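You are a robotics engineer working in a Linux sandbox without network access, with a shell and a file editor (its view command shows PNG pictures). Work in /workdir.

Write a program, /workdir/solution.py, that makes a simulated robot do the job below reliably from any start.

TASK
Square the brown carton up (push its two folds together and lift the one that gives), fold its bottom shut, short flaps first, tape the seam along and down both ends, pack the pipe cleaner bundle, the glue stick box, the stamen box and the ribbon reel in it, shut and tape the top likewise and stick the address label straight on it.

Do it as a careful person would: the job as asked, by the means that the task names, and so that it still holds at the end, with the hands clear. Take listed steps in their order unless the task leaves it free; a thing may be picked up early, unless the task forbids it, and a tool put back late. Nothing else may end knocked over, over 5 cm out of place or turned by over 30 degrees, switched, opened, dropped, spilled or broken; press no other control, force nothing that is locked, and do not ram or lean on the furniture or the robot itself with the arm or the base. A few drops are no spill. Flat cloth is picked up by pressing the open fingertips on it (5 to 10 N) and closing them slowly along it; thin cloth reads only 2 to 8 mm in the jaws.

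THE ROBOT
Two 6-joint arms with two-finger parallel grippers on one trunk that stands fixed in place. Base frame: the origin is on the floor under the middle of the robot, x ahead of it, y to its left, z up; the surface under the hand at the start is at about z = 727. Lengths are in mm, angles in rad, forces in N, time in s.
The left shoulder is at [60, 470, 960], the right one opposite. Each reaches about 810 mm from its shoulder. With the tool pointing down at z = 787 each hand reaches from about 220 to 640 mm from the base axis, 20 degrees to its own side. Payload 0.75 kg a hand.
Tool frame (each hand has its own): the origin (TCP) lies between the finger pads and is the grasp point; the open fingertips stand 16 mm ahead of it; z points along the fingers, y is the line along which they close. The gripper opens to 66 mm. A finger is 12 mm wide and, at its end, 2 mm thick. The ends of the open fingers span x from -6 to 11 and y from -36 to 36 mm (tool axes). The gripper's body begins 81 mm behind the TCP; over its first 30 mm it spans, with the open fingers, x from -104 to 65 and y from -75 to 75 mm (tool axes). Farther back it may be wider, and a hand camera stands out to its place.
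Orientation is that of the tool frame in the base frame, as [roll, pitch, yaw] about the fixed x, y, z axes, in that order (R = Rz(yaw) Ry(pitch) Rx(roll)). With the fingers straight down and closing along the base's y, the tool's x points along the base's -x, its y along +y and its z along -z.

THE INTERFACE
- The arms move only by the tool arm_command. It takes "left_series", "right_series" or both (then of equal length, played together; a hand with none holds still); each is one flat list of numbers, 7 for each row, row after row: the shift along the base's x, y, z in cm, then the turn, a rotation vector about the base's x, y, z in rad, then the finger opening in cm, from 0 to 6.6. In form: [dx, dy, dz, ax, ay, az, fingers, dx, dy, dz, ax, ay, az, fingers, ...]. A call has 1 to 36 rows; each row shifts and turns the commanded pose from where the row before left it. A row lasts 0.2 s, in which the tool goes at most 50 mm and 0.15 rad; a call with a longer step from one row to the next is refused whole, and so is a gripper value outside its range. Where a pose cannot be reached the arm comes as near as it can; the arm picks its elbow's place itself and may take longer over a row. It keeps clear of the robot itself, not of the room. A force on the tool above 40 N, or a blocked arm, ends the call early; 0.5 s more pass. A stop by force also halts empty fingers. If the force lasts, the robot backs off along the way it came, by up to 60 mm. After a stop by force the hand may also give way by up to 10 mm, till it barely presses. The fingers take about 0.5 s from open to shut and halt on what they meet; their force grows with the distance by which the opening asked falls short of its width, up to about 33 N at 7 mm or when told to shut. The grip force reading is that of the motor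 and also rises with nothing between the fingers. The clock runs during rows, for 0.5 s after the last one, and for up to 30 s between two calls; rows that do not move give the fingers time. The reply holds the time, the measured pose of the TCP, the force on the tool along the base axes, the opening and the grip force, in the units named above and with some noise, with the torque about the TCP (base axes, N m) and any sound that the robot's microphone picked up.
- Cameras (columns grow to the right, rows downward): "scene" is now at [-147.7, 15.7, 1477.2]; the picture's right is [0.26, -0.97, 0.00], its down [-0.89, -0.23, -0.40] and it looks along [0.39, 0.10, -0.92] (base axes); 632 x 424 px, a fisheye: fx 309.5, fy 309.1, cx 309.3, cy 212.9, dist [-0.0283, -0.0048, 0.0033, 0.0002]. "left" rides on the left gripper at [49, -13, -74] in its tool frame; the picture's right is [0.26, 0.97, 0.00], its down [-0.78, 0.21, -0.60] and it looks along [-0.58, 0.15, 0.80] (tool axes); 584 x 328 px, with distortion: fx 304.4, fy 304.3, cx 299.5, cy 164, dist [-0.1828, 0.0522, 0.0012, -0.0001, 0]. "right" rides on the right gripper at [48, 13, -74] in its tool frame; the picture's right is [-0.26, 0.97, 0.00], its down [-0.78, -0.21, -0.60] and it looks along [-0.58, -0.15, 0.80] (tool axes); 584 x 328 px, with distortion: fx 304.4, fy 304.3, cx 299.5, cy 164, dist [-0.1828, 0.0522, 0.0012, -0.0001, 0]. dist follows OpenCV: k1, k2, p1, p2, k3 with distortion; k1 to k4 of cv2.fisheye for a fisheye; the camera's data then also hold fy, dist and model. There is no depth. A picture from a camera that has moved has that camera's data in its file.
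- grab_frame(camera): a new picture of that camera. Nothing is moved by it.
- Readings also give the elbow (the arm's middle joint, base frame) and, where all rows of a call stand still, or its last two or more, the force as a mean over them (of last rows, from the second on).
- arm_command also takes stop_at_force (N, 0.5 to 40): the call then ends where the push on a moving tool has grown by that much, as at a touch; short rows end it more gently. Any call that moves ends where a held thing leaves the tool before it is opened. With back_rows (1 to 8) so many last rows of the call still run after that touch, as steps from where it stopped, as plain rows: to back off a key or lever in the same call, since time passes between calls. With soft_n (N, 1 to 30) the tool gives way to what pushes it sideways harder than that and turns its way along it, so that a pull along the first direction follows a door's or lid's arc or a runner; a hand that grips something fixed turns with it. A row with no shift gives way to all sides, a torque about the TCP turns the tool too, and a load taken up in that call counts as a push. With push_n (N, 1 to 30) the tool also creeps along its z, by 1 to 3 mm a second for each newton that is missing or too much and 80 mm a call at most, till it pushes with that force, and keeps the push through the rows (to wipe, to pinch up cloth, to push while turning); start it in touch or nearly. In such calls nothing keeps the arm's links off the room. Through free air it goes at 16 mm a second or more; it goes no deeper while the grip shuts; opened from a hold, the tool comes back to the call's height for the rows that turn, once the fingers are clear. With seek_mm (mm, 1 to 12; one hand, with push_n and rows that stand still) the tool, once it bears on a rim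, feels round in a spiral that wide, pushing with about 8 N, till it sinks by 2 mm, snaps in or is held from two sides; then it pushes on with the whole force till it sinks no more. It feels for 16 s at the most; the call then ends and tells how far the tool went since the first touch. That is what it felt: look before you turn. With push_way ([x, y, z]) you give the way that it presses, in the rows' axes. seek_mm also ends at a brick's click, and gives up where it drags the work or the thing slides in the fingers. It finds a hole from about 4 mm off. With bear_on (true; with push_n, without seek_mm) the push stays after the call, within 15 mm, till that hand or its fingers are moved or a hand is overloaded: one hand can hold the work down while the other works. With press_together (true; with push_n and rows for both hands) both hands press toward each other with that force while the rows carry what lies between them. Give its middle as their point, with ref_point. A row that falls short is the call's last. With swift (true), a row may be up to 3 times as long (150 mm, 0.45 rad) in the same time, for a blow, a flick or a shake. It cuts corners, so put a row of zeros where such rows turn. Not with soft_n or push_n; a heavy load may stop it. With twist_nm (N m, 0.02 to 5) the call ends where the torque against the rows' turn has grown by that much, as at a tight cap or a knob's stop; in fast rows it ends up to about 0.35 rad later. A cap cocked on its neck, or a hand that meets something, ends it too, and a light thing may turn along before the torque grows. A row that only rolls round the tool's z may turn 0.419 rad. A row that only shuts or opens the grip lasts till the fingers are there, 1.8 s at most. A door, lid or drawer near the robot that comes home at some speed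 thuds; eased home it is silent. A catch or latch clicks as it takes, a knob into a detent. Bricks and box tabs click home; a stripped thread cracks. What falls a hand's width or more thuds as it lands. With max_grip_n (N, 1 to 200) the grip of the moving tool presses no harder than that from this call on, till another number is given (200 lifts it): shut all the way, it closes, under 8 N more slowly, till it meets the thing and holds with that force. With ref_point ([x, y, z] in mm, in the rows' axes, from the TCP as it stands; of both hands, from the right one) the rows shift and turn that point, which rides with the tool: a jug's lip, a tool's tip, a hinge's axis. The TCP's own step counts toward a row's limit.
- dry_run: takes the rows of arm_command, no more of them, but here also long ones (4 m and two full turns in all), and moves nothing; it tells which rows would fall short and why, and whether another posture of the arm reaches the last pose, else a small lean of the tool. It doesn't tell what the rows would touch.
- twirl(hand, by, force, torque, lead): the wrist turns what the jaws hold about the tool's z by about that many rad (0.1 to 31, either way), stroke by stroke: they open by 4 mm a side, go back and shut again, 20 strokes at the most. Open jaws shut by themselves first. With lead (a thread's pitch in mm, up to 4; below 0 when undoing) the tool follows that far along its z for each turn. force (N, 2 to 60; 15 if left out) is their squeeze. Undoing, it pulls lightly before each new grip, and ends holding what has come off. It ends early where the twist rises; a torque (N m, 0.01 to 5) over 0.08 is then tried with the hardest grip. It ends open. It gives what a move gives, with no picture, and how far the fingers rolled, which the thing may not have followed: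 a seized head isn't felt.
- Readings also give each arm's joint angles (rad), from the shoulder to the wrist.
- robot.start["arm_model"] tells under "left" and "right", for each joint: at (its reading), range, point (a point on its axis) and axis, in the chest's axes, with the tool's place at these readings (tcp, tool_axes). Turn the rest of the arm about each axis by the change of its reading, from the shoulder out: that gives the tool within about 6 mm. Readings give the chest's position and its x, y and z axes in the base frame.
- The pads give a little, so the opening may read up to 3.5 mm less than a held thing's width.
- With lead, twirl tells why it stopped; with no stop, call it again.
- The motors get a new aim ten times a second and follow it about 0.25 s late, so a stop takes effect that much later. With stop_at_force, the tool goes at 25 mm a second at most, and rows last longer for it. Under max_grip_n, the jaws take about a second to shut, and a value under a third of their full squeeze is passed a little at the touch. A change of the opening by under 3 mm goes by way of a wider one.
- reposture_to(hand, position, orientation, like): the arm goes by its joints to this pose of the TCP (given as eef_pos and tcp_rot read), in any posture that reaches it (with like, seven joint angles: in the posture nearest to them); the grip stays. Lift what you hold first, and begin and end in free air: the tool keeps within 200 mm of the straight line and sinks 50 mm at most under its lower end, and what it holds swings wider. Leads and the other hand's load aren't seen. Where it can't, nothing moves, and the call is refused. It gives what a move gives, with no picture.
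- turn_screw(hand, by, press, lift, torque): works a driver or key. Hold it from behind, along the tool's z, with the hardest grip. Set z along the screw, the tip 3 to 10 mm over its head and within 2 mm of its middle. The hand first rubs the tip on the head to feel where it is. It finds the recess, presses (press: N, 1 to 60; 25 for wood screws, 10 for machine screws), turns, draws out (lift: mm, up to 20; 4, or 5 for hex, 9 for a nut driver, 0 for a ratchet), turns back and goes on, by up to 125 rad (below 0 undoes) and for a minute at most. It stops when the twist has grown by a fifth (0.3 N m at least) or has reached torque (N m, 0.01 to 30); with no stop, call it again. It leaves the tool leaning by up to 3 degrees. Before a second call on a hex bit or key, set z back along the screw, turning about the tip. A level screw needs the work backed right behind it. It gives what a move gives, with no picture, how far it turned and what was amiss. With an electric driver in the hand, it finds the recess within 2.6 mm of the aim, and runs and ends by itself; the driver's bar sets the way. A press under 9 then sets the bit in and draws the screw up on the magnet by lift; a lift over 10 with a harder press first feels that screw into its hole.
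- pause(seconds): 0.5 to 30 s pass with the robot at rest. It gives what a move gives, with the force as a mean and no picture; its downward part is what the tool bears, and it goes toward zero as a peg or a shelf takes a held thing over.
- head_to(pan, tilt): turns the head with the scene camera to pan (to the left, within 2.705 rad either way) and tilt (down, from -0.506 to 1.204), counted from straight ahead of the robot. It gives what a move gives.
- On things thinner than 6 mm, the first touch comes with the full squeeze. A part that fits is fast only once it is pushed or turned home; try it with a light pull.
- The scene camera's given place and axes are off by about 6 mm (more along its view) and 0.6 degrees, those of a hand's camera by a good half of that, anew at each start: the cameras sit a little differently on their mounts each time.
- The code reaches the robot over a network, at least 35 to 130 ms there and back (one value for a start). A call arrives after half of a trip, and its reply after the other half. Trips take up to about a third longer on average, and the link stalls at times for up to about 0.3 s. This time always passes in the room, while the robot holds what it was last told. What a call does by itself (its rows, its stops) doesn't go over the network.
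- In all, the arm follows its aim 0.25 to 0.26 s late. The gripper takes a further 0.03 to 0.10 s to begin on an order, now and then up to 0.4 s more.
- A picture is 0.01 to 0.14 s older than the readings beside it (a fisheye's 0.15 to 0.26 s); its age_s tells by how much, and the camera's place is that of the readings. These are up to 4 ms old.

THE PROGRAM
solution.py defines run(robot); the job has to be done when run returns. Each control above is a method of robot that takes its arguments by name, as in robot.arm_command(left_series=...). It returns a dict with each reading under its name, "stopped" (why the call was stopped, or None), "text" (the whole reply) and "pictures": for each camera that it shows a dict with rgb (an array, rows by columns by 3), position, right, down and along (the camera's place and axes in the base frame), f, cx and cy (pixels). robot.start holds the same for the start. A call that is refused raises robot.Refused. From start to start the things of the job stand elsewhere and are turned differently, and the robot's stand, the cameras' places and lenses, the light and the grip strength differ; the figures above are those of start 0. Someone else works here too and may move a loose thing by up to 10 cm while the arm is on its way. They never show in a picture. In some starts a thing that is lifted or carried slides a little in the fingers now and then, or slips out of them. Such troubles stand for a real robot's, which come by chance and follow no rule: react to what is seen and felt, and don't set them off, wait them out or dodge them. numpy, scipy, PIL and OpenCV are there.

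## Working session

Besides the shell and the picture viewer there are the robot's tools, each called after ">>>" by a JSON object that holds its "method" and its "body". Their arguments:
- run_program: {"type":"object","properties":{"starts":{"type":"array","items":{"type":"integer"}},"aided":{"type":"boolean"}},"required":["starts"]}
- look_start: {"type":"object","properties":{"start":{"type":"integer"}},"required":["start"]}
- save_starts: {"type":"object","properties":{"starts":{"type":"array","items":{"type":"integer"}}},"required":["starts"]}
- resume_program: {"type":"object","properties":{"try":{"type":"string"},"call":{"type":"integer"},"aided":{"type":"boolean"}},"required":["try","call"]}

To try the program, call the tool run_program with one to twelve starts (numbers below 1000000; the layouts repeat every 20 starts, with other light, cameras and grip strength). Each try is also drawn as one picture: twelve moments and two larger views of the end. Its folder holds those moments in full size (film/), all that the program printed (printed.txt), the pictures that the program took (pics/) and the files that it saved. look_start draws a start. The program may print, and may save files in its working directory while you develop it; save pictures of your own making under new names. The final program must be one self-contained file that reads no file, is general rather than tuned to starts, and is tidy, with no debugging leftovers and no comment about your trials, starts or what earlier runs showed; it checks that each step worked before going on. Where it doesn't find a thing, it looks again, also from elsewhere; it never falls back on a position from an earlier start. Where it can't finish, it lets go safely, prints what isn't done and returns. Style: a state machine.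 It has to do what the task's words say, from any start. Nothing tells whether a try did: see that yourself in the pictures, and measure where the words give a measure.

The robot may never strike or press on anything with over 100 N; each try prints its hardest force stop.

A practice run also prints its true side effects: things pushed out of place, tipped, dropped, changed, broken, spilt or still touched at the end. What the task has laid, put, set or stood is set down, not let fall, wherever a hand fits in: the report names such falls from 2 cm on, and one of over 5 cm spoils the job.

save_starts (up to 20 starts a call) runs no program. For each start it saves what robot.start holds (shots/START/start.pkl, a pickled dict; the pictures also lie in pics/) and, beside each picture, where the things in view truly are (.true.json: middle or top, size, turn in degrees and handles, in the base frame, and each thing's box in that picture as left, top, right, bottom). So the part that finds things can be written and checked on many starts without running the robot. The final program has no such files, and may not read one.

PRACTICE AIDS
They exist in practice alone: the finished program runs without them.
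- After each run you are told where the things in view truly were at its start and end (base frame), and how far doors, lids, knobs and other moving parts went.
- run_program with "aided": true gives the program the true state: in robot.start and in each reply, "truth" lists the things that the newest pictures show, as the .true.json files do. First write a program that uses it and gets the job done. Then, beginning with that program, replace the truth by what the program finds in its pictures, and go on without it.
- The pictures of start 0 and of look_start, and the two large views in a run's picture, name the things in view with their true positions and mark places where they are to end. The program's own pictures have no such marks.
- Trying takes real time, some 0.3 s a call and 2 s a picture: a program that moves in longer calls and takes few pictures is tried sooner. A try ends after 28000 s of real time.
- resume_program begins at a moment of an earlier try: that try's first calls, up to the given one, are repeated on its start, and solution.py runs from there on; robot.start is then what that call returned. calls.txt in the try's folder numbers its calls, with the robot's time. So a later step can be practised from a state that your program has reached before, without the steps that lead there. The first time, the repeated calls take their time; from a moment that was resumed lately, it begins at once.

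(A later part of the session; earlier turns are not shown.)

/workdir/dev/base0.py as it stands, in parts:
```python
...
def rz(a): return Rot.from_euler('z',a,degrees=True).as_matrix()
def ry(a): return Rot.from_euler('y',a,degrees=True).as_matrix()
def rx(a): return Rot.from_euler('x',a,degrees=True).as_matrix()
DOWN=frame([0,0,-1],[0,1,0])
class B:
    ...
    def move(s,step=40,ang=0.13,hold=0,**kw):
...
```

```bash
cd /workdir/runs/003_start0 && ls . pics film && cut -c1-420 printed.txt && cat calls.txt | cut -c1-200
```

```text
.:
calls.txt
film
film.png
pics
printed.txt
solution.py

film:
00_0s.png
01_0s.png
02_4s.png
03_4s.png
04_4s.png
05_10s.png
06_10s.png
07_16s.png
08_16s.png
09_16s.png
10_20s.png
11_20s.png

pics:
000_left.json
000_left.png
000_right.json
000_right.png
000_scene.json
000_scene.png
003_right.json
003_right.png
004_scene.json
004_scene.png
006_right.json
006_right.png
009_right.json
009_right.png
015_right.json
015_right.png
017_right.json
017_right.png
019_right.json
019_right.png
['Refused', 'start']
t: 1.6
left_eef_pos: [286.4, 33.2, 1053.1]
left_tcp_rot: [3.128, -0.007, 3.138]
left_contact_force: [-0.1, 0.7, -1.6]
left_moment: [-0.11, -0.02, -0.04]
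left_grip_width: 66.0
left_gripper_force: 0.0
left_joint angles: [1.093, 0.525, 0.0, 0.833, 0.0, 1.799, 1.087]
left_elbow: [152.9, 291.0, 1189.9]
right_eef_pos: [372.4, -245.2, 1042.4]
right_tcp_rot: [-3.134, -0.014, -3.14]
right_contact_force: [0.5, 1.0, 0.4]
right_moment: [-0.1, 0.04, -0.02]
right_grip_width: 66.0
right_gripper_force: 0.1
right_joint angles: [0.623, 0.096, 0.0, 1.51, 0.002, 1.552, 0.62]
right_elbow: [132.0, -418.8, 1253.0]
chest position: [-0.1, 0.1, 960.1]
chest axes: [[1.0, 0.0, 0.0], [0.0, 1.0, 0.0], [0.0, 0.0, 1.0]]
head pan, tilt: [-0.452, 0.899] dict_keys(['stopped', 'text', 't', 'left_eef_pos', 'left_tcp_rot', 'left_contact_force', 'left_moment', 'left_grip_width', 'left_gripper_force', 'left_joint angles', 'left_elbow', 'right_eef_pos', 'right_tcp_rot', 'right_contact_force', 'right_moment', 'right_grip_width', 'right_gripper_force', 'right_joint angles', 'right_elbow', 'chest position', 'chest axes', 'head pan, tilt', 'trut
3.4 left cmd [ 300.  250. 1000.] err [-3.   1.   3.3] [-0.1  0.1  0.1] F [2.4, -3.3, 0.7] w 66.0 None
3.4 right cmd [ 400. -280.  930.] err [0.5 0.  4. ] [ 0.8 -0.2 -0.2] F [1.6, 0.9, 1.0] w 66.0 None
t: 3.4
left_eef_pos: [297.0, 251.0, 1003.3]
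left_tcp_rot: [-3.14, -0.002, -3.14]
left_contact_force: [2.4, -3.3, 0.7]
left_moment: [0.08, 0.02, -0.01]
left_grip_width: 66.0
left_gripper_force: 0.0
left_joint angles: [0.744, -0.101, 0.0, 1.878, 0.003, 1.365, 0.744]
left_elbow: [81.1, 450.2, 1264.0]
right_eef_pos: [400.5, -280.0, 934.0]
right_tcp_rot: [3.124, 0.702, 3.126]
right_contact_force: [1.6, 0.9, 1.0]
right_moment: [-0.06, 0.02, -0.12]
right_grip_width: 66.0
right_gripper_force: 0.1
right_joint angles: [0.728, -0.061, 0.0, 2.26, -0.904, 0.569, 1.428]
right_elbow: [91.0, -443.1, 1263.0]
left joints allow a turn about the tool's z of: [3.665, -2.269]
right joints allow a turn about the tool's z of: [1.571, -4.363]
chest position: [-0.1, 0.1, 960.1]
chest axes: [[1.0, 0.0, 0.0], [0.0, 1.0, 0.0], [0.0, 0.0, 1.0]]
head pan, tilt: [-0.452, 0.899] dict_keys(['stopped', 'text', 't', 'left_eef_pos', 'left_tcp_rot', 'left_contact_force', 'left_moment', 'left_grip_width', 'left_gripper_force', 'left_joint angles', 'left_elbow', 'right_eef_pos', 'right_tcp_rot', 'right_contact_force', 'right_moment', 'right_grip_width', 'right_gripper_force', 'right_joint angles', 'right_elbow', "left joints allow a turn about the tool's z of", "righ
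taken dict_keys(['stopped', 'text', 'taken', 'truth', 'pictures'])
{'name': 'pipe cleaner bundle', 'centre': [330.0, -2.0, 737.0], 'size': [138.0, 37.0, 25.0], 'yaw': 11.0, 'tilt': 0, 'foot_top_z': [725.0, 750.0]}
{'name': 'brown carton inside', 'top': [340.0, -203.0, 805.0], 'size': [198.0, 138.0], 'yaw': -123.0}
{'name': 'glue stick box', 'centre': [234.0, 61.0, 734.0], 'size': [105.0, 34.0, 18.0], 'yaw': 0.0, 'tilt': 0, 'foot_top_z': [725.0, 743.0]}
{'name': 'stamen box', 'centre': [258.0, 133.0, 739.0], 'size': [48.0, 48.0, 28.0], 'yaw': -83.0, 'tilt': 0, 'foot_top_z': [725.0, 753.0]}
{'name': 'ribbon reel', 'centre': [342.0, 101.0, 737.0], 'size': [50.0, 50.0, 25.0], 'yaw': -41.0, 'tilt': 0, 'foot_top_z': [725.0, 750.0]}
{'name': 'address label', 'centre': [465.0, 23.0, 800.0], 'size': [62.0, 90.0, 0.0], 'yaw': -96.0, 'tilt': 0, 'foot_top_z': [799.0, 801.0]}
{'name': 'brown carton left top flap', 'centre': [465.0, -247.0, 735.0], 'handles': [[490.0, -263.0, 735.0]], 'moves': 'turns', 'axis': [0.54, 0.84, -0.03], 'pivot': [433.0, -227.0, 735.0], 'now': 0.0, 'shut_open': [90.0, 0.0]}
{'name': 'brown carton left wall', 'centre': [394.0, -201.0, 735.0], 'moves': 'turns', 'axis': [-0.84, 0.54, 0.0], 'pivot': [353.0, -264.0, 736.0], 'now': 2.0, 'shut_open': [90.0, 0.0]}
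{'name': 'brown carton front top flap', 'centre': [452.0, -275.0, 729.0], 'handles': [[478.0, -291.0, 729.0]], 'moves': 'turns', 'axis': [-0.54, -0.84, 0.0], 'pivot': [420.0, -254.0, 729.0], 'now': 0.0, 'shut_open': [90.0, 0.0]}
{'name': 'brown carton back top flap', 'centre': [372.0, -401.0, 738.0], 'handles': [[397.0, -417.0, 738.0]], 'moves': 'turns', 'axis': [0.54, 0.84, 0.0], 'pivot': [339.0, -380.0, 738.0], 'now': 0.0, 'shut_open': [90.0, 0.0]}
{'name': 'brown carton back wall', 'centre': [297.0, -353.0, 738.0], 'moves': 'turns', 'axis': [-0.84, 0.54, 0.0], 'pivot': [240.0, -441.0, 736.0], 'now': 178.0, 'shut_open': [90.0, 0.0]}
{'name': 'brown carton left bottom flap', 'centre': [322.0, -156.0, 735.0], 'handles': [[284.0, -160.0, 736.0]], 'moves': 'turns', 'axis': [-0.54, -0.84, 0.03], 'pivot': [355.0, -176.0, 735.0], 'now': 0.0, 'shut_open': [90.0, 0.0]}
{'name': 'brown carton front bottom flap', 'centre': [303.0, -179.0, 729.0], 'handles': [[296.0, -134.0, 729.0]], 'moves': 'turns', 'axis': [0.54, 0.84, 0.0], 'pivot': [335.0, -199.0, 729.0], 'now': 0.0, 'shut_open': [90.0, 0.0]}
{'name': 'brown carton back bottom flap', 'centre': [222.0, -305.0, 738.0], 'handles': [[179.0, -318.0, 738.0]], 'moves': 'turns', 'axis': [-0.54, -0.84, 0.0], 'pivot': [254.0, -326.0, 738.0], 'now': 0.0, 'shut_open': [90.0, 0.0]}
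{'name': 'hamper tray', 'centre': [316.0, 340.0, 740.0], 'size': [300.0, 252.0, 30.0], 'yaw': -90.0, 'tilt': 0, 'foot_top_z': [725.0, 755.0]}
{'name': 'carton leaflet', 'centre': [689.0, -287.0, 858.0], 'size': [420.0, 193.0, 265.0], 'yaw': -92.0, 'tilt': 0, 'foot_top_z': [725.0, 990.0]}
4.9 right cmd [ 480. -280.  900.] err [-4.1 -2.9 -1.4] [-0.   0.4  0. ] F [-4.1, -1.8, 1.0] w 66.0 None
7.4 right cmd [ 480. -280.  900.] err [-2.3 -2.8  0. ] [-82.1   1.1  68.6] F [-2.5, -2.5, 0.0] w 66.0 None
8.2 right cmd [ 480. -280.  850.] err [-2.2 -2.8 50.1] [-115.6   32.1   30.9] F [-2.8, -2.6, 0.6] w 66.0 None
10.4 right cmd [ 480. -280.  950.] err [-1.   0.3 51.3] [-55.3  40.2 102.7] F [-5.2, -1.7, -1.2] w 66.0 None
15.6 right cmd [ 400. -280.  950.] err [ 0.6  2.3 50.3] [-49.1 -30.2 108.4] F [3.4, 4.1, 0.0] w 66.0 None
17.8 right cmd [ 350. -580.  950.] err [ 2.6 32.  53.4] [-48.  -30.9 108.4] F [-1.0, 2.0, -1.7] w 66.0 None
{'name': 'pipe cleaner bundle', 'centre': [330.0, -2.0, 737.0], 'size': [138.0, 37.0, 25.0], 'yaw': 11.0, 'tilt': 0, 'foot_top_z': [725.0, 750.0]}
{'name': 'brown carton inside', 'top': [340.0, -203.0, 805.0], 'size': [198.0, 138.0], 'yaw': -123.0}
{'name': 'glue stick box', 'centre': [234.0, 61.0, 734.0], 'size': [105.0, 34.0, 18.0], 'yaw': 0.0, 'tilt': 0, 'foot_top_z': [725.0, 743.0]}
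{'name': 'stamen box', 'centre': [258.0, 133.0, 739.0], 'size': [48.0, 48.0, 28.0], 'yaw': -83.0, 'tilt': 0, 'foot_top_z': [725.0, 753.0]}
{'name': 'ribbon reel', 'centre': [342.0, 101.0, 737.0], 'size': [50.0, 50.0, 25.0], 'yaw': -41.0, 'tilt': 0, 'foot_top_z': [725.0, 750.0]}
{'name': 'address label', 'centre': [465.0, 23.0, 800.0], 'size': [62.0, 90.0, 0.0], 'yaw': -96.0, 'tilt': 0, 'foot_top_z': [799.0, 801.0]}
{'name': 'blue tape gun', 'centre': [386.0, -610.0, 754.0], 'size': [307.0, 125.0, 58.0], 'yaw': 6.0, 'tilt': 0, 'foot_top_z': [725.0, 783.0], 'handles': [[295.0, -636.0, 754.0]]}
{'name': 'hamper tray', 'centre': [316.0, 340.0, 740.0], 'size': [300.0, 252.0, 30.0], 'yaw': -90.0, 'tilt': 0, 'foot_top_z': [725.0, 755.0]}
{'name': 'brown carton back top flap', 'centre': [372.0, -401.0, 738.0], 'handles': [[397.0, -417.0, 738.0]], 'moves': 'turns', 'axis': [0.54, 0.84, 0.0], 'pivot': [339.0, -380.0, 738.0], 'now': 0.0, 'shut_open': [90.0, 0.0]}
{'name': 'brown carton back wall', 'centre': [297.0, -353.0, 738.0], 'moves': 'turns', 'axis': [-0.84, 0.54, 0.0], 'pivot': [240.0, -441.0, 736.0], 'now': 178.0, 'shut_open': [90.0, 0.0]}
{'name': 'brown carton back bottom flap', 'centre': [222.0, -305.0, 738.0], 'handles': [[179.0, -318.0, 738.0]], 'moves': 'turns', 'axis': [-0.54, -0.84, 0.0], 'pivot': [254.0, -326.0, 738.0], 'now': 0.0, 'shut_open': [90.0, 0.0]}
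{'name': 'blue face cloth', 'centre': [539.0, 382.0, 740.0], 'corners': [[459.0, 286.0, 736.0], [553.0, 284.0, 738.0], [612.0, 440.0, 743.0], [552.0, 480.0, 734.0]], 'top_z': 775.0, 'own_corners': [[597.0, 426.0, 726.0], [561.0, 480.0, 727.0], [500.0, 287.0, 726.0], [610.0, 339.0, 727.0]], 'lies_open': 0.33}
{'name': 'label feeder', 'centre': [503.0, 19.0, 762.0], 'size': [120.0, 118.0, 75.0], 'yaw': -96.0, 'tilt': 0, 'foot_top_z': [725.0, 800.0]}
{'name': 'brown carton front top flap', 'centre': [452.0, -275.0, 729.0], 'handles': [[478.0, -291.0, 729.0]], 'moves': 'turns', 'axis': [-0.54, -0.84, 0.0], 'pivot': [420.0, -254.0, 729.0], 'now': 0.0, 'shut_open': [90.0, 0.0]}
{'name': 'brown carton left top flap', 'centre': [465.0, -247.0, 735.0], 'handles': [[490.0, -263.0, 735.0]], 'moves': 'turns', 'axis': [0.54, 0.84, -0.03], 'pivot': [433.0, -227.0, 735.0], 'now': 0.0, 'shut_open': [90.0, 0.0]}
{'name': 'brown carton left wall', 'centre': [394.0, -201.0, 735.0], 'moves': 'turns', 'axis': [-0.84, 0.54, 0.0], 'pivot': [353.0, -264.0, 736.0], 'now': 2.0, 'shut_open': [90.0, 0.0]}
18.8 right cmd [ 370. -580.  870.] err [-12.8  32.1 131.4] [-48.3 -30.8 108.2] F [-0.8, -1.7, 1.6] w 66.0 None
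20.1 right cmd [ 440. -560.  830.] err [-32.7  28.  135.5] [-47.3 -30.  108.2] F [-3.1, 0.1, -0.2] w 66.0 None
{'stopped': None, 'text': 'every row is in reach', 'every row is in reach': '', 'truth': [{'name': 'pipe cleaner bundle', 'centre': [330.0, -2.0, 737.0], 'size': [138.0, 37.0, 25.0], 'yaw': 11.0, 'tilt': 0, 'foot_top_z': [725.0, 750.0]}, {'name': 'brown carton inside', 'top': [340.0, -203.0, 805.0], 'size': [198.0, 138.0], 'yaw': -123.0}, {'name': 'glue stick box', 'centre': [234.0, 61.0, 734.0], 'size': [105.0, 34.0
1 1.6 s head_to
2 3.4 s arm_command
3 3.5 s grab_frame
4 3.6 s grab_frame
5 4.9 s arm_command
6 5.0 s grab_frame
7 7.4 s arm_command
8 8.2 s arm_command
9 8.3 s grab_frame
10 10.4 s arm_command
11 15.6 s arm_command
12 17.8 s arm_command
13 17.9 s grab_frame
14 18.8 s arm_command
15 18.9 s grab_frame
16 20.1 s arm_command
17 20.2 s grab_frame
18 20.4 s dry_run
```

View /workdir/runs/003_start0/film.png

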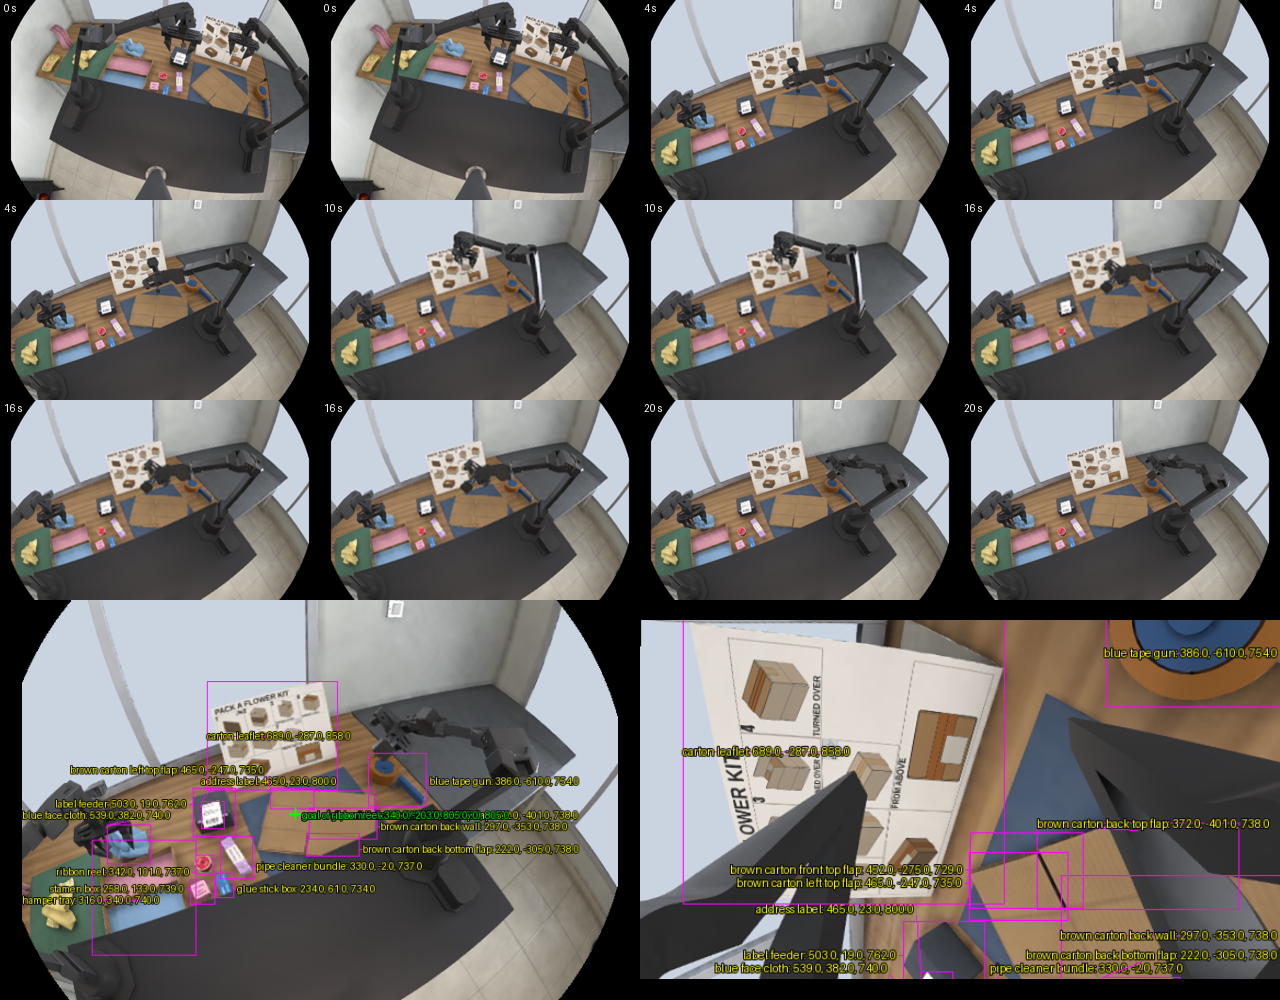

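```bash
cd /workdir/runs/003_start0/pics && python3 -c "
import cv2,numpy as np
a=[cv2.resize(cv2.imread(f)[::-1,::-1],None,fx=2,fy=2,interpolation=cv2.INTER_CUBIC) for f in ['003_right.png','006_right.png']]
cv2.imwrite('/tmp/a.png',np.vstack(a))"; python3 -c "
import cv2;print(cv2.imread('../film/00_0s.png').shape)"
```

```text
(400, 640, 3)
```

View /tmp/a.png

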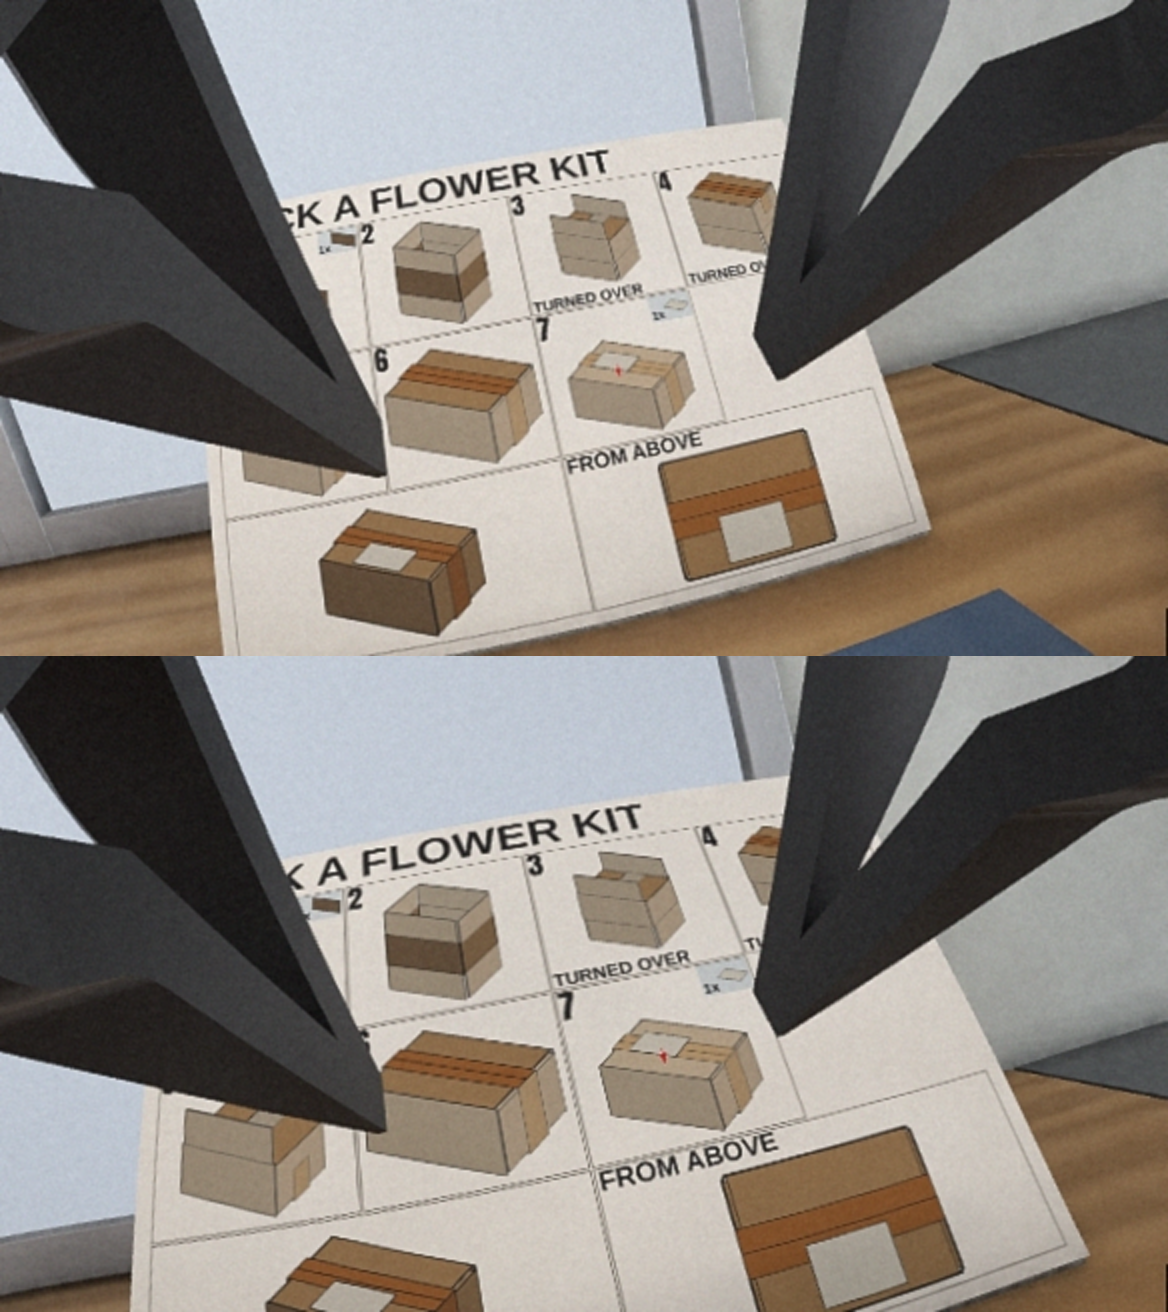

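```bash
cd /workdir && cat >> dev/base0.py <<'E'
LIM=np.array([[-3.054,3.054],[-1.815,1.2217],[0.035,3.106],[-3.054,3.054],[-1.8326,2.199],[-3.054,3.054]])
SH={'left':np.array([60,470,960.]),'right':np.array([60,-470,960.])}
SG={'left':np.array([-1,1,1,-1,1,-1]),'right':np.ones(6)}
T0=np.array([[0,0,1],[0,1,0],[-1,0,0.]])
L1,L2,L3,OFF=305.94,300.,199.8,0.1963
def E(ax,a): return Rot.from_euler(ax,a).as_matrix()
def fk(h,q,full=False):
    q=np.array(q)*SG[h]
    R=E('z',q[0]); el=SH[h]+R@E('y',q[1]+OFF)@[0,0,L1]
    R=R@E('y',q[1]+q[2]-np.pi/2); w=el+R[:,0]*L2
    R=R@E('x',q[3])@E('y',q[4])@E('x',q[5])@T0
    if full: return el,w,w+R[:,2]*L3,R
    return w+R[:,2]*L3,R
def ik_all(h,p,R):
    w=np.asarray(p)-R[:,2]*L3-SH[h]; d=np.linalg.norm(w)
    if d>L1+L2-1: return []
    q0=math.atan2(w[1],w[0]); th=math.atan2(math.hypot(w[0],w[1]),w[2])
    a=math.acos(np.clip((L1*L1+d*d-L2*L2)/(2*L1*d),-1,1)); e=math.acos(np.clip((L1*L1+L2*L2-d*d)/(2*L1*L2),-1,1))
    q1=th-a-OFF; q2=np.pi-e+OFF
    M=(E('z',q0)@E('y',q1+q2-np.pi/2)).T@R@T0.T
    out=[]
    for s in(1,-1):
        q4=s*math.acos(np.clip(M[0,0],-1,1))
        out.append(np.array([q0,q1,q2,math.atan2(s*M[1,0],-s*M[2,0]),q4,math.atan2(s*M[0,1],s*M[0,2])])*SG[h])
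    return out
def margin(q): return min((q-LIM[:,0]).min(),(LIM[:,1]-q).min())
def q6(j): return np.delete(np.array(j),2)
def tr(r,name): 
    a=[t for t in r['truth'] if t['name']==name]
    return a[0] if a else None
E
python3 - <<'E'
exec(open('/workdir/dev/base0.py').read())
for i in range(5):
    s=pickle.load(open(f'/workdir/shots/{i}/start.pkl','rb'))
    for h in SH:
        m=s['arm_model'][h]
        p,R=fk(h,q6(m['at']))
        print(p-[0,0,960]-m['tcp'],np.degrees(Rot.from_matrix(R@np.array(m['tool_axes'])).as_rotvec()),(ik_all(h,p,R)[0]-q6(m['at']))*1000)
E
cat dev/base0.py > solution.py; cat >> solution.py <<'E'
CAM={'left':(np.array([49,-13,-74.]),np.array([[0.26, 0.97, 0.00],[-0.78, 0.21, -0.60],[-0.58, 0.15, 0.80]]).T),'right':(np.array([48,13,-74.]),np.array([[-0.26, 0.97, 0.00],[-0.78, -0.21, -0.60],[-0.58, -0.15, 0.80]]).T)}
def run(robot):
    b=B(robot)
    r=robot.head_to(pan=-0.6,tilt=0.8)
    def see(h,p,R):
        print(ik_all(h,p,R))
        b.move(**{h:(p,R,66)},hold=1); return robot.grab_frame(camera=h)
    r=see('right',[520,-559,950],DOWN)
    print(tr(r,'blue tape gun'))
    see('right',[600,-540,850],DOWN)
    see('right',[640,-540,800],DOWN)
    see('right',[640,-480,800],rx(-40)@rz(-90)@DOWN)
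    see('right',[640,-480,900],rx(-40)@rz(-90)@DOWN)
    see('right',[640,-540,900],DOWN)
    see('right',[640,-600,880],rz(90)@DOWN)
    see('right',[640,-600,810],rx(40)@rz(90)@DOWN)
    see('right',[640,-600,880],rz(90)@DOWN)
    see('right',[420,-590,860],DOWN)
    see('right',[340,-450,790],DOWN)
    see('right',[340,-450,900],DOWN)
    see('left',[490,145,880],DOWN)
    see('left',[440,145,830],ry(-50)@DOWN)
    see('left',[490,240,900],DOWN)
    see('left',[510,230,830],rx(-50)@rz(-90)@DOWN)
    robot.grab_frame(camera='scene')
E
```

```text
[-0.  -0.1 -0. ] [ 0.   0.1 -0. ] [ 0.  0. -0. -0.  0.  0.]
[ 0.1  0.  -0.1] [0. 0. 0.] [ 0. -0. -0.  0.  0.  0.]
[ 0.  -0.1 -0.1] [ 0.  0. -0.] [ 0.  0. -0.  0.  0.  0.]
[ 0.  0. -0.] [0.  0.1 0. ] [ 0. -0.  0. -0. -0.  0.]
[ 0.  -0.1 -0. ] [-0.  0. -0.] [ 0.  0. -0.  0.  0.  0.]
[0.  0.1 0. ] [0. 0. 0.] [ 0.  0. -0.  0.  0.  0.]
[ 0.  -0.1  0. ] [-0.  0. -0.] [ 0.  0. -0. -0.  0.  0.]
[-0.   0.1 -0.1] [-0.   0.   0.1] [ 0.  0.  0. -0.  0.  0.]
[ 0.  0. -0.] [ 0.  0. -0.] [ 0. -0.  0.  0.  0. -0.]
[0.1 0.1 0. ] [0. 0. 0.] [-0.  0. -0. -0.  0.  0.]
```

>>> {"method": "run_program", "body": {"starts": [12], "aided": true}}

```text
start 12: the program ran to its end; ended at 39 s after 34 calls; force stops 0; side effects: none; picture: runs/004_start12/film.png
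truly, at the start (base frame, mm): brown carton middle [373.0, -198.0, 729.0], turned -91.0 degrees; pipe cleaner bundle middle [393.0, -8.0, 739.0], turned -36.0 degrees; brown carton inside top [329.0, -198.0, 805.0], turned -91.0 degrees; glue stick box middle [321.0, 139.0, 734.0], turned -9.0 degrees; stamen box middle [427.0, 111.0, 739.0], turned -167.0 degrees; ribbon reel middle [577.0, 37.0, 737.0], turned 5.0 degrees; address label middle [518.0, 145.0, 800.0], turned -93.0 degrees; brown carton back top flap middle [461.0, -349.0, 738.0], turned to 0.0 degrees (shut 90.0, open 0.0); brown carton back wall middle [372.0, -348.0, 738.0], turned to 178.0 degrees (shut 90.0, open 0.0); brown carton front top flap middle [462.0, -199.0, 729.0], turned to 0.0 degrees (shut 90.0, open 0.0); brown carton left top flap middle [459.0, -169.0, 735.0], turned to 0.0 degrees (shut 90.0, open 0.0); brown carton left wall middle [374.0, -168.0, 735.0], turned to 2.0 degrees (shut 90.0, open 0.0); brown carton back bottom flap middle [283.0, -347.0, 738.0], turned to 0.0 degrees (shut 90.0, open 0.0); blue tape gun middle [520.0, -559.0, 754.0], turned 13.0 degrees; label feeder middle [556.0, 143.0, 762.0], turned -93.0 degrees; brown carton front bottom flap middle [285.0, -197.0, 729.0], turned to 0.0 degrees (shut 90.0, open 0.0)
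truly, at the end (base frame, mm): pipe cleaner bundle middle [393.0, -8.0, 739.0], turned -36.0 degrees; brown carton inside top [329.0, -198.0, 805.0], turned -91.0 degrees; glue stick box middle [321.0, 139.0, 734.0], turned -9.0 degrees; stamen box middle [427.0, 111.0, 739.0], turned -167.0 degrees; ribbon reel middle [577.0, 37.0, 737.0], turned 5.0 degrees; address label middle [518.0, 145.0, 800.0], turned -93.0 degrees; label feeder middle [556.0, 143.0, 762.0], turned -93.0 degrees; hamper tray middle [416.0, 390.0, 740.0], turned -90.0 degrees; brown carton back wall middle [372.0, -348.0, 738.0], turned to 178.0 degrees (shut 90.0, open 0.0); brown carton back bottom flap middle [283.0, -347.0, 738.0], turned to 0.0 degrees (shut 90.0, open 0.0); blue face cloth middle [639.0, 432.0, 740.0], its own corners [[697.0, 476.0, 726.0], [661.0, 530.0, 727.0], [600.0, 337.0, 726.0], [710.0, 389.0, 727.0]], 33% lying open; brown carton back top flap middle [461.0, -349.0, 738.0], turned to 0.0 degrees (shut 90.0, open 0.0); blue tape gun middle [514.0, -554.0, 754.0], turned 19.0 degrees; brown carton front bottom flap middle [285.0, -197.0, 729.0], turned to 0.0 degrees (shut 90.0, open 0.0); brown carton left wall middle [374.0, -168.0, 735.0], turned to 2.0 degrees (shut 90.0, open 0.0); brown carton left bottom flap middle [289.0, -167.0, 735.0], turned to 0.0 degrees (shut 90.0, open 0.0)
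truly, parts that move: brown carton back top flap turns from 90 (shut) to 0 (open) degrees: 0 at the start, 0 to 0 on the way, 0 at the end; brown carton back wall turns from 90 (shut) to 0 (open) degrees: 178 at the start, 178 to 178 on the way, 178 at the end; brown carton front top flap turns from 90 (shut) to 0 (open) degrees: 0 at the start, 0 to 0 on the way, 0 at the end; brown carton left top flap turns from 90 (shut) to 0 (open) degrees: 0 at the start, 0 to 0 on the way, 0 at the end; brown carton left wall turns from 90 (shut) to 0 (open) degrees: 2 at the start, 2 to 2 on the way, 2 at the end; brown carton back bottom flap turns from 90 (shut) to 0 (open) degrees: 0 at the start, 0 to 0 on the way, 0 at the end; brown carton front bottom flap turns from 90 (shut) to 0 (open) degrees: 0 at the start, 0 to 0 on the way, 0 at the end; brown carton left bottom flap turns from 90 (shut) to 0 (open) degrees: 0 at the start, 0 to 0 on the way, 0 at the end
 [-6.1, 1.1, 0.6] w 66.0 None
[array([-0.1,  1. ,  0.7,  0. ,  1.4, -0.1]), array([-0.1,  1. ,  0.7, -3.1, -1.4,  3. ])]
6.5 right cmd [ 640. -540.  800.] err [-4.3 -0.5 -0.7] [ 0.4 -0.  -0.1] F [-9.0, 1.7, 0.9] w 66.0 None
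[array([ 0.2,  1.2,  0.6, -0.7,  1.5,  1.9]), array([ 0.2,  1.2,  0.6,  2.5, -1.5, -1.3])]
10.0 right cmd [ 640. -480.  800.] err [-2.6  1.  -0.8] [-0.8  1.1  0.4] F [-9.6, -2.0, 1.6] w 66.0 None
[array([ 0.2,  1.1,  0.5, -0.7,  1.7,  1.7]), array([ 0.2,  1.1,  0.5,  2.5, -1.7, -1.4])]
11.5 right cmd [ 640. -480.  900.] err [ -4.2   0.5 -19.9] [-1.3  2.7  0.4] F [2.0, -0.1, -3.0] w 66.0 None
[array([-0.1,  1. ,  0.5,  0. ,  1.7, -0.1]), array([-0.1,  1. ,  0.5, -3.1, -1.7,  3. ])]
15.0 right cmd [ 640. -540.  900.] err [2.  0.6 3.9] [ 0.1 -0.9 -0.5] F [0.7, 0.3, 0.5] w 66.0 None
[]
17.8 right cmd [ 640. -600.  880.] err [ -4.5  19.  -13.4] [  1.1   2.9 -24.3] F [4.3, -0.7, -3.1] w 66.0 None
[]
18.9 right cmd [ 640. -600.  810.] err [-3.8 15.9 59. ] [-28.6  10.8 -22.5] F [-2.1, 0.9, 1.5] w 66.0 None
[]
21.0 right cmd [ 640. -600.  880.] err [-2.3 20.3 41. ] [-28.3  -4.4 -22.4] F [11.0, 0.4, 0.0] w 66.0 None
[array([-0.3,  0.3,  1.9,  0. ,  0.9, -0.3]), array([-0.3,  0.3,  1.9, -3.1, -0.9,  2.8])]
24.6 right cmd [ 420. -590.  860.] err [-2.8 18.9 56. ] [ -6.5  30.2 -23.1] F [5.8, -1.1, -0.3] w 66.0 None
[array([0.1, 0.2, 2.4, 0. , 0.6, 0.1]), array([ 0.1,  0.2,  2.4, -3.1, -0.6, -3.1])]
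26.5 right cmd [ 340. -450.  790.] err [-5.4 15.8 60.7] [ -7.   29.8 -23.3] F [5.3, 1.1, -1.7] w 66.0 None
[array([ 0.1, -0.1,  2.3,  0. ,  1. ,  0.1]), array([ 0.1, -0.1,  2.3, -3.1, -1. , -3.1])]
28.0 right cmd [ 340. -450.  900.] err [-5.9 16.3 57.2] [ -7.1  30.1 -23.3] F [-1.3, -0.8, -1.9] w 66.0 None
[array([ 0.6,  0.7,  1. , -0. ,  1.4,  0.6]), array([ 0.6,  0.7,  1. ,  3.1, -1.4, -2.5])]
29.9 left cmd [490. 145. 880.] err [-3.   2.6  0.1] [-0.1  0.4  0.2] F [-5.4, 3.8, 0.7] w 66.0 None
[array([ 1. ,  0.5,  1.9, -1.4,  0.7,  2.2]), array([ 1. ,  0.5,  1.9,  1.7, -0.7, -1. ])]
32.2 left cmd [440. 145. 830.] err [-0.2 -0.3  5.7] [-0.5  0.1 -0.6] F [0.1, -1.7, 1.0] w 66.0 None
[array([ 0.5,  0.5,  1.4, -0. ,  1.3,  0.5]), array([ 0.5,  0.5,  1.4,  3.1, -1.3, -2.7])]
34.7 left cmd [490. 240. 900.] err [-2.8  1.8  0.6] [-0.3  0.1  0.3] F [-4.7, 3.2, -0.2] w 66.0 None
[array([ 0.2,  0.7,  1.6,  1.1,  1. , -2.1]), array([ 0.2,  0.7,  1.6, -2. , -1. ,  1.1])]
38.5 left cmd [510. 230. 830.] err [-4.1  0.   1.5] [-0.2  1.5 -0.9] F [-3.0, 0.4, 1.6] w 66.0 None
```

```bash
cd /workdir; cat > dev/mont.py <<'E'
#!/usr/bin/env python3
# usage: mont.py run(or 'last') cols scale pattern...
import sys,glob,cv2,numpy as np,os
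run=sys.argv[1]
run=sorted(glob.glob('/workdir/runs/*'),key=os.path.getmtime)[-1] if run=='last' else glob.glob(f'/workdir/runs/{run}*')[0]
cols=int(sys.argv[2]); sc=float(sys.argv[3])
fs=[]
for p in sys.argv[4:]:
    sl=None
    if '@' in p: p,sl=p.split('@')
    a=[f for f in sorted(glob.glob(f'{run}/{p}' if '/' in p else f'{run}/pics/{p}')) if f.endswith(('png','jpg')) and '/000_' not in f]
    fs+=eval(f'a[{sl}]') if sl else a
ims=[]
for f in fs:
    im=cv2.resize(cv2.imread(f),None,fx=sc,fy=sc,interpolation=cv2.INTER_CUBIC if sc>1 else cv2.INTER_AREA)
    cv2.putText(im,os.path.basename(f)[:-4],(3,14),0,.5,(0,255,255),1); ims.append(im)
H=max(i.shape[0] for i in ims);W=max(i.shape[1] for i in ims)
ims=[np.pad(i,((0,H-i.shape[0]),(0,W-i.shape[1]),(0,0))) for i in ims]
while len(ims)%cols: ims.append(ims[0]*0)
cv2.imwrite('/tmp/a.png',np.vstack([np.hstack(ims[j:j+cols]) for j in range(0,len(ims),cols)])); print(run,len(fs))
E
chmod +x dev/mont.py; dev/mont.py last 3 1 '*right*' '*left*'
```

```text
/workdir/runs/004_start12 16
```

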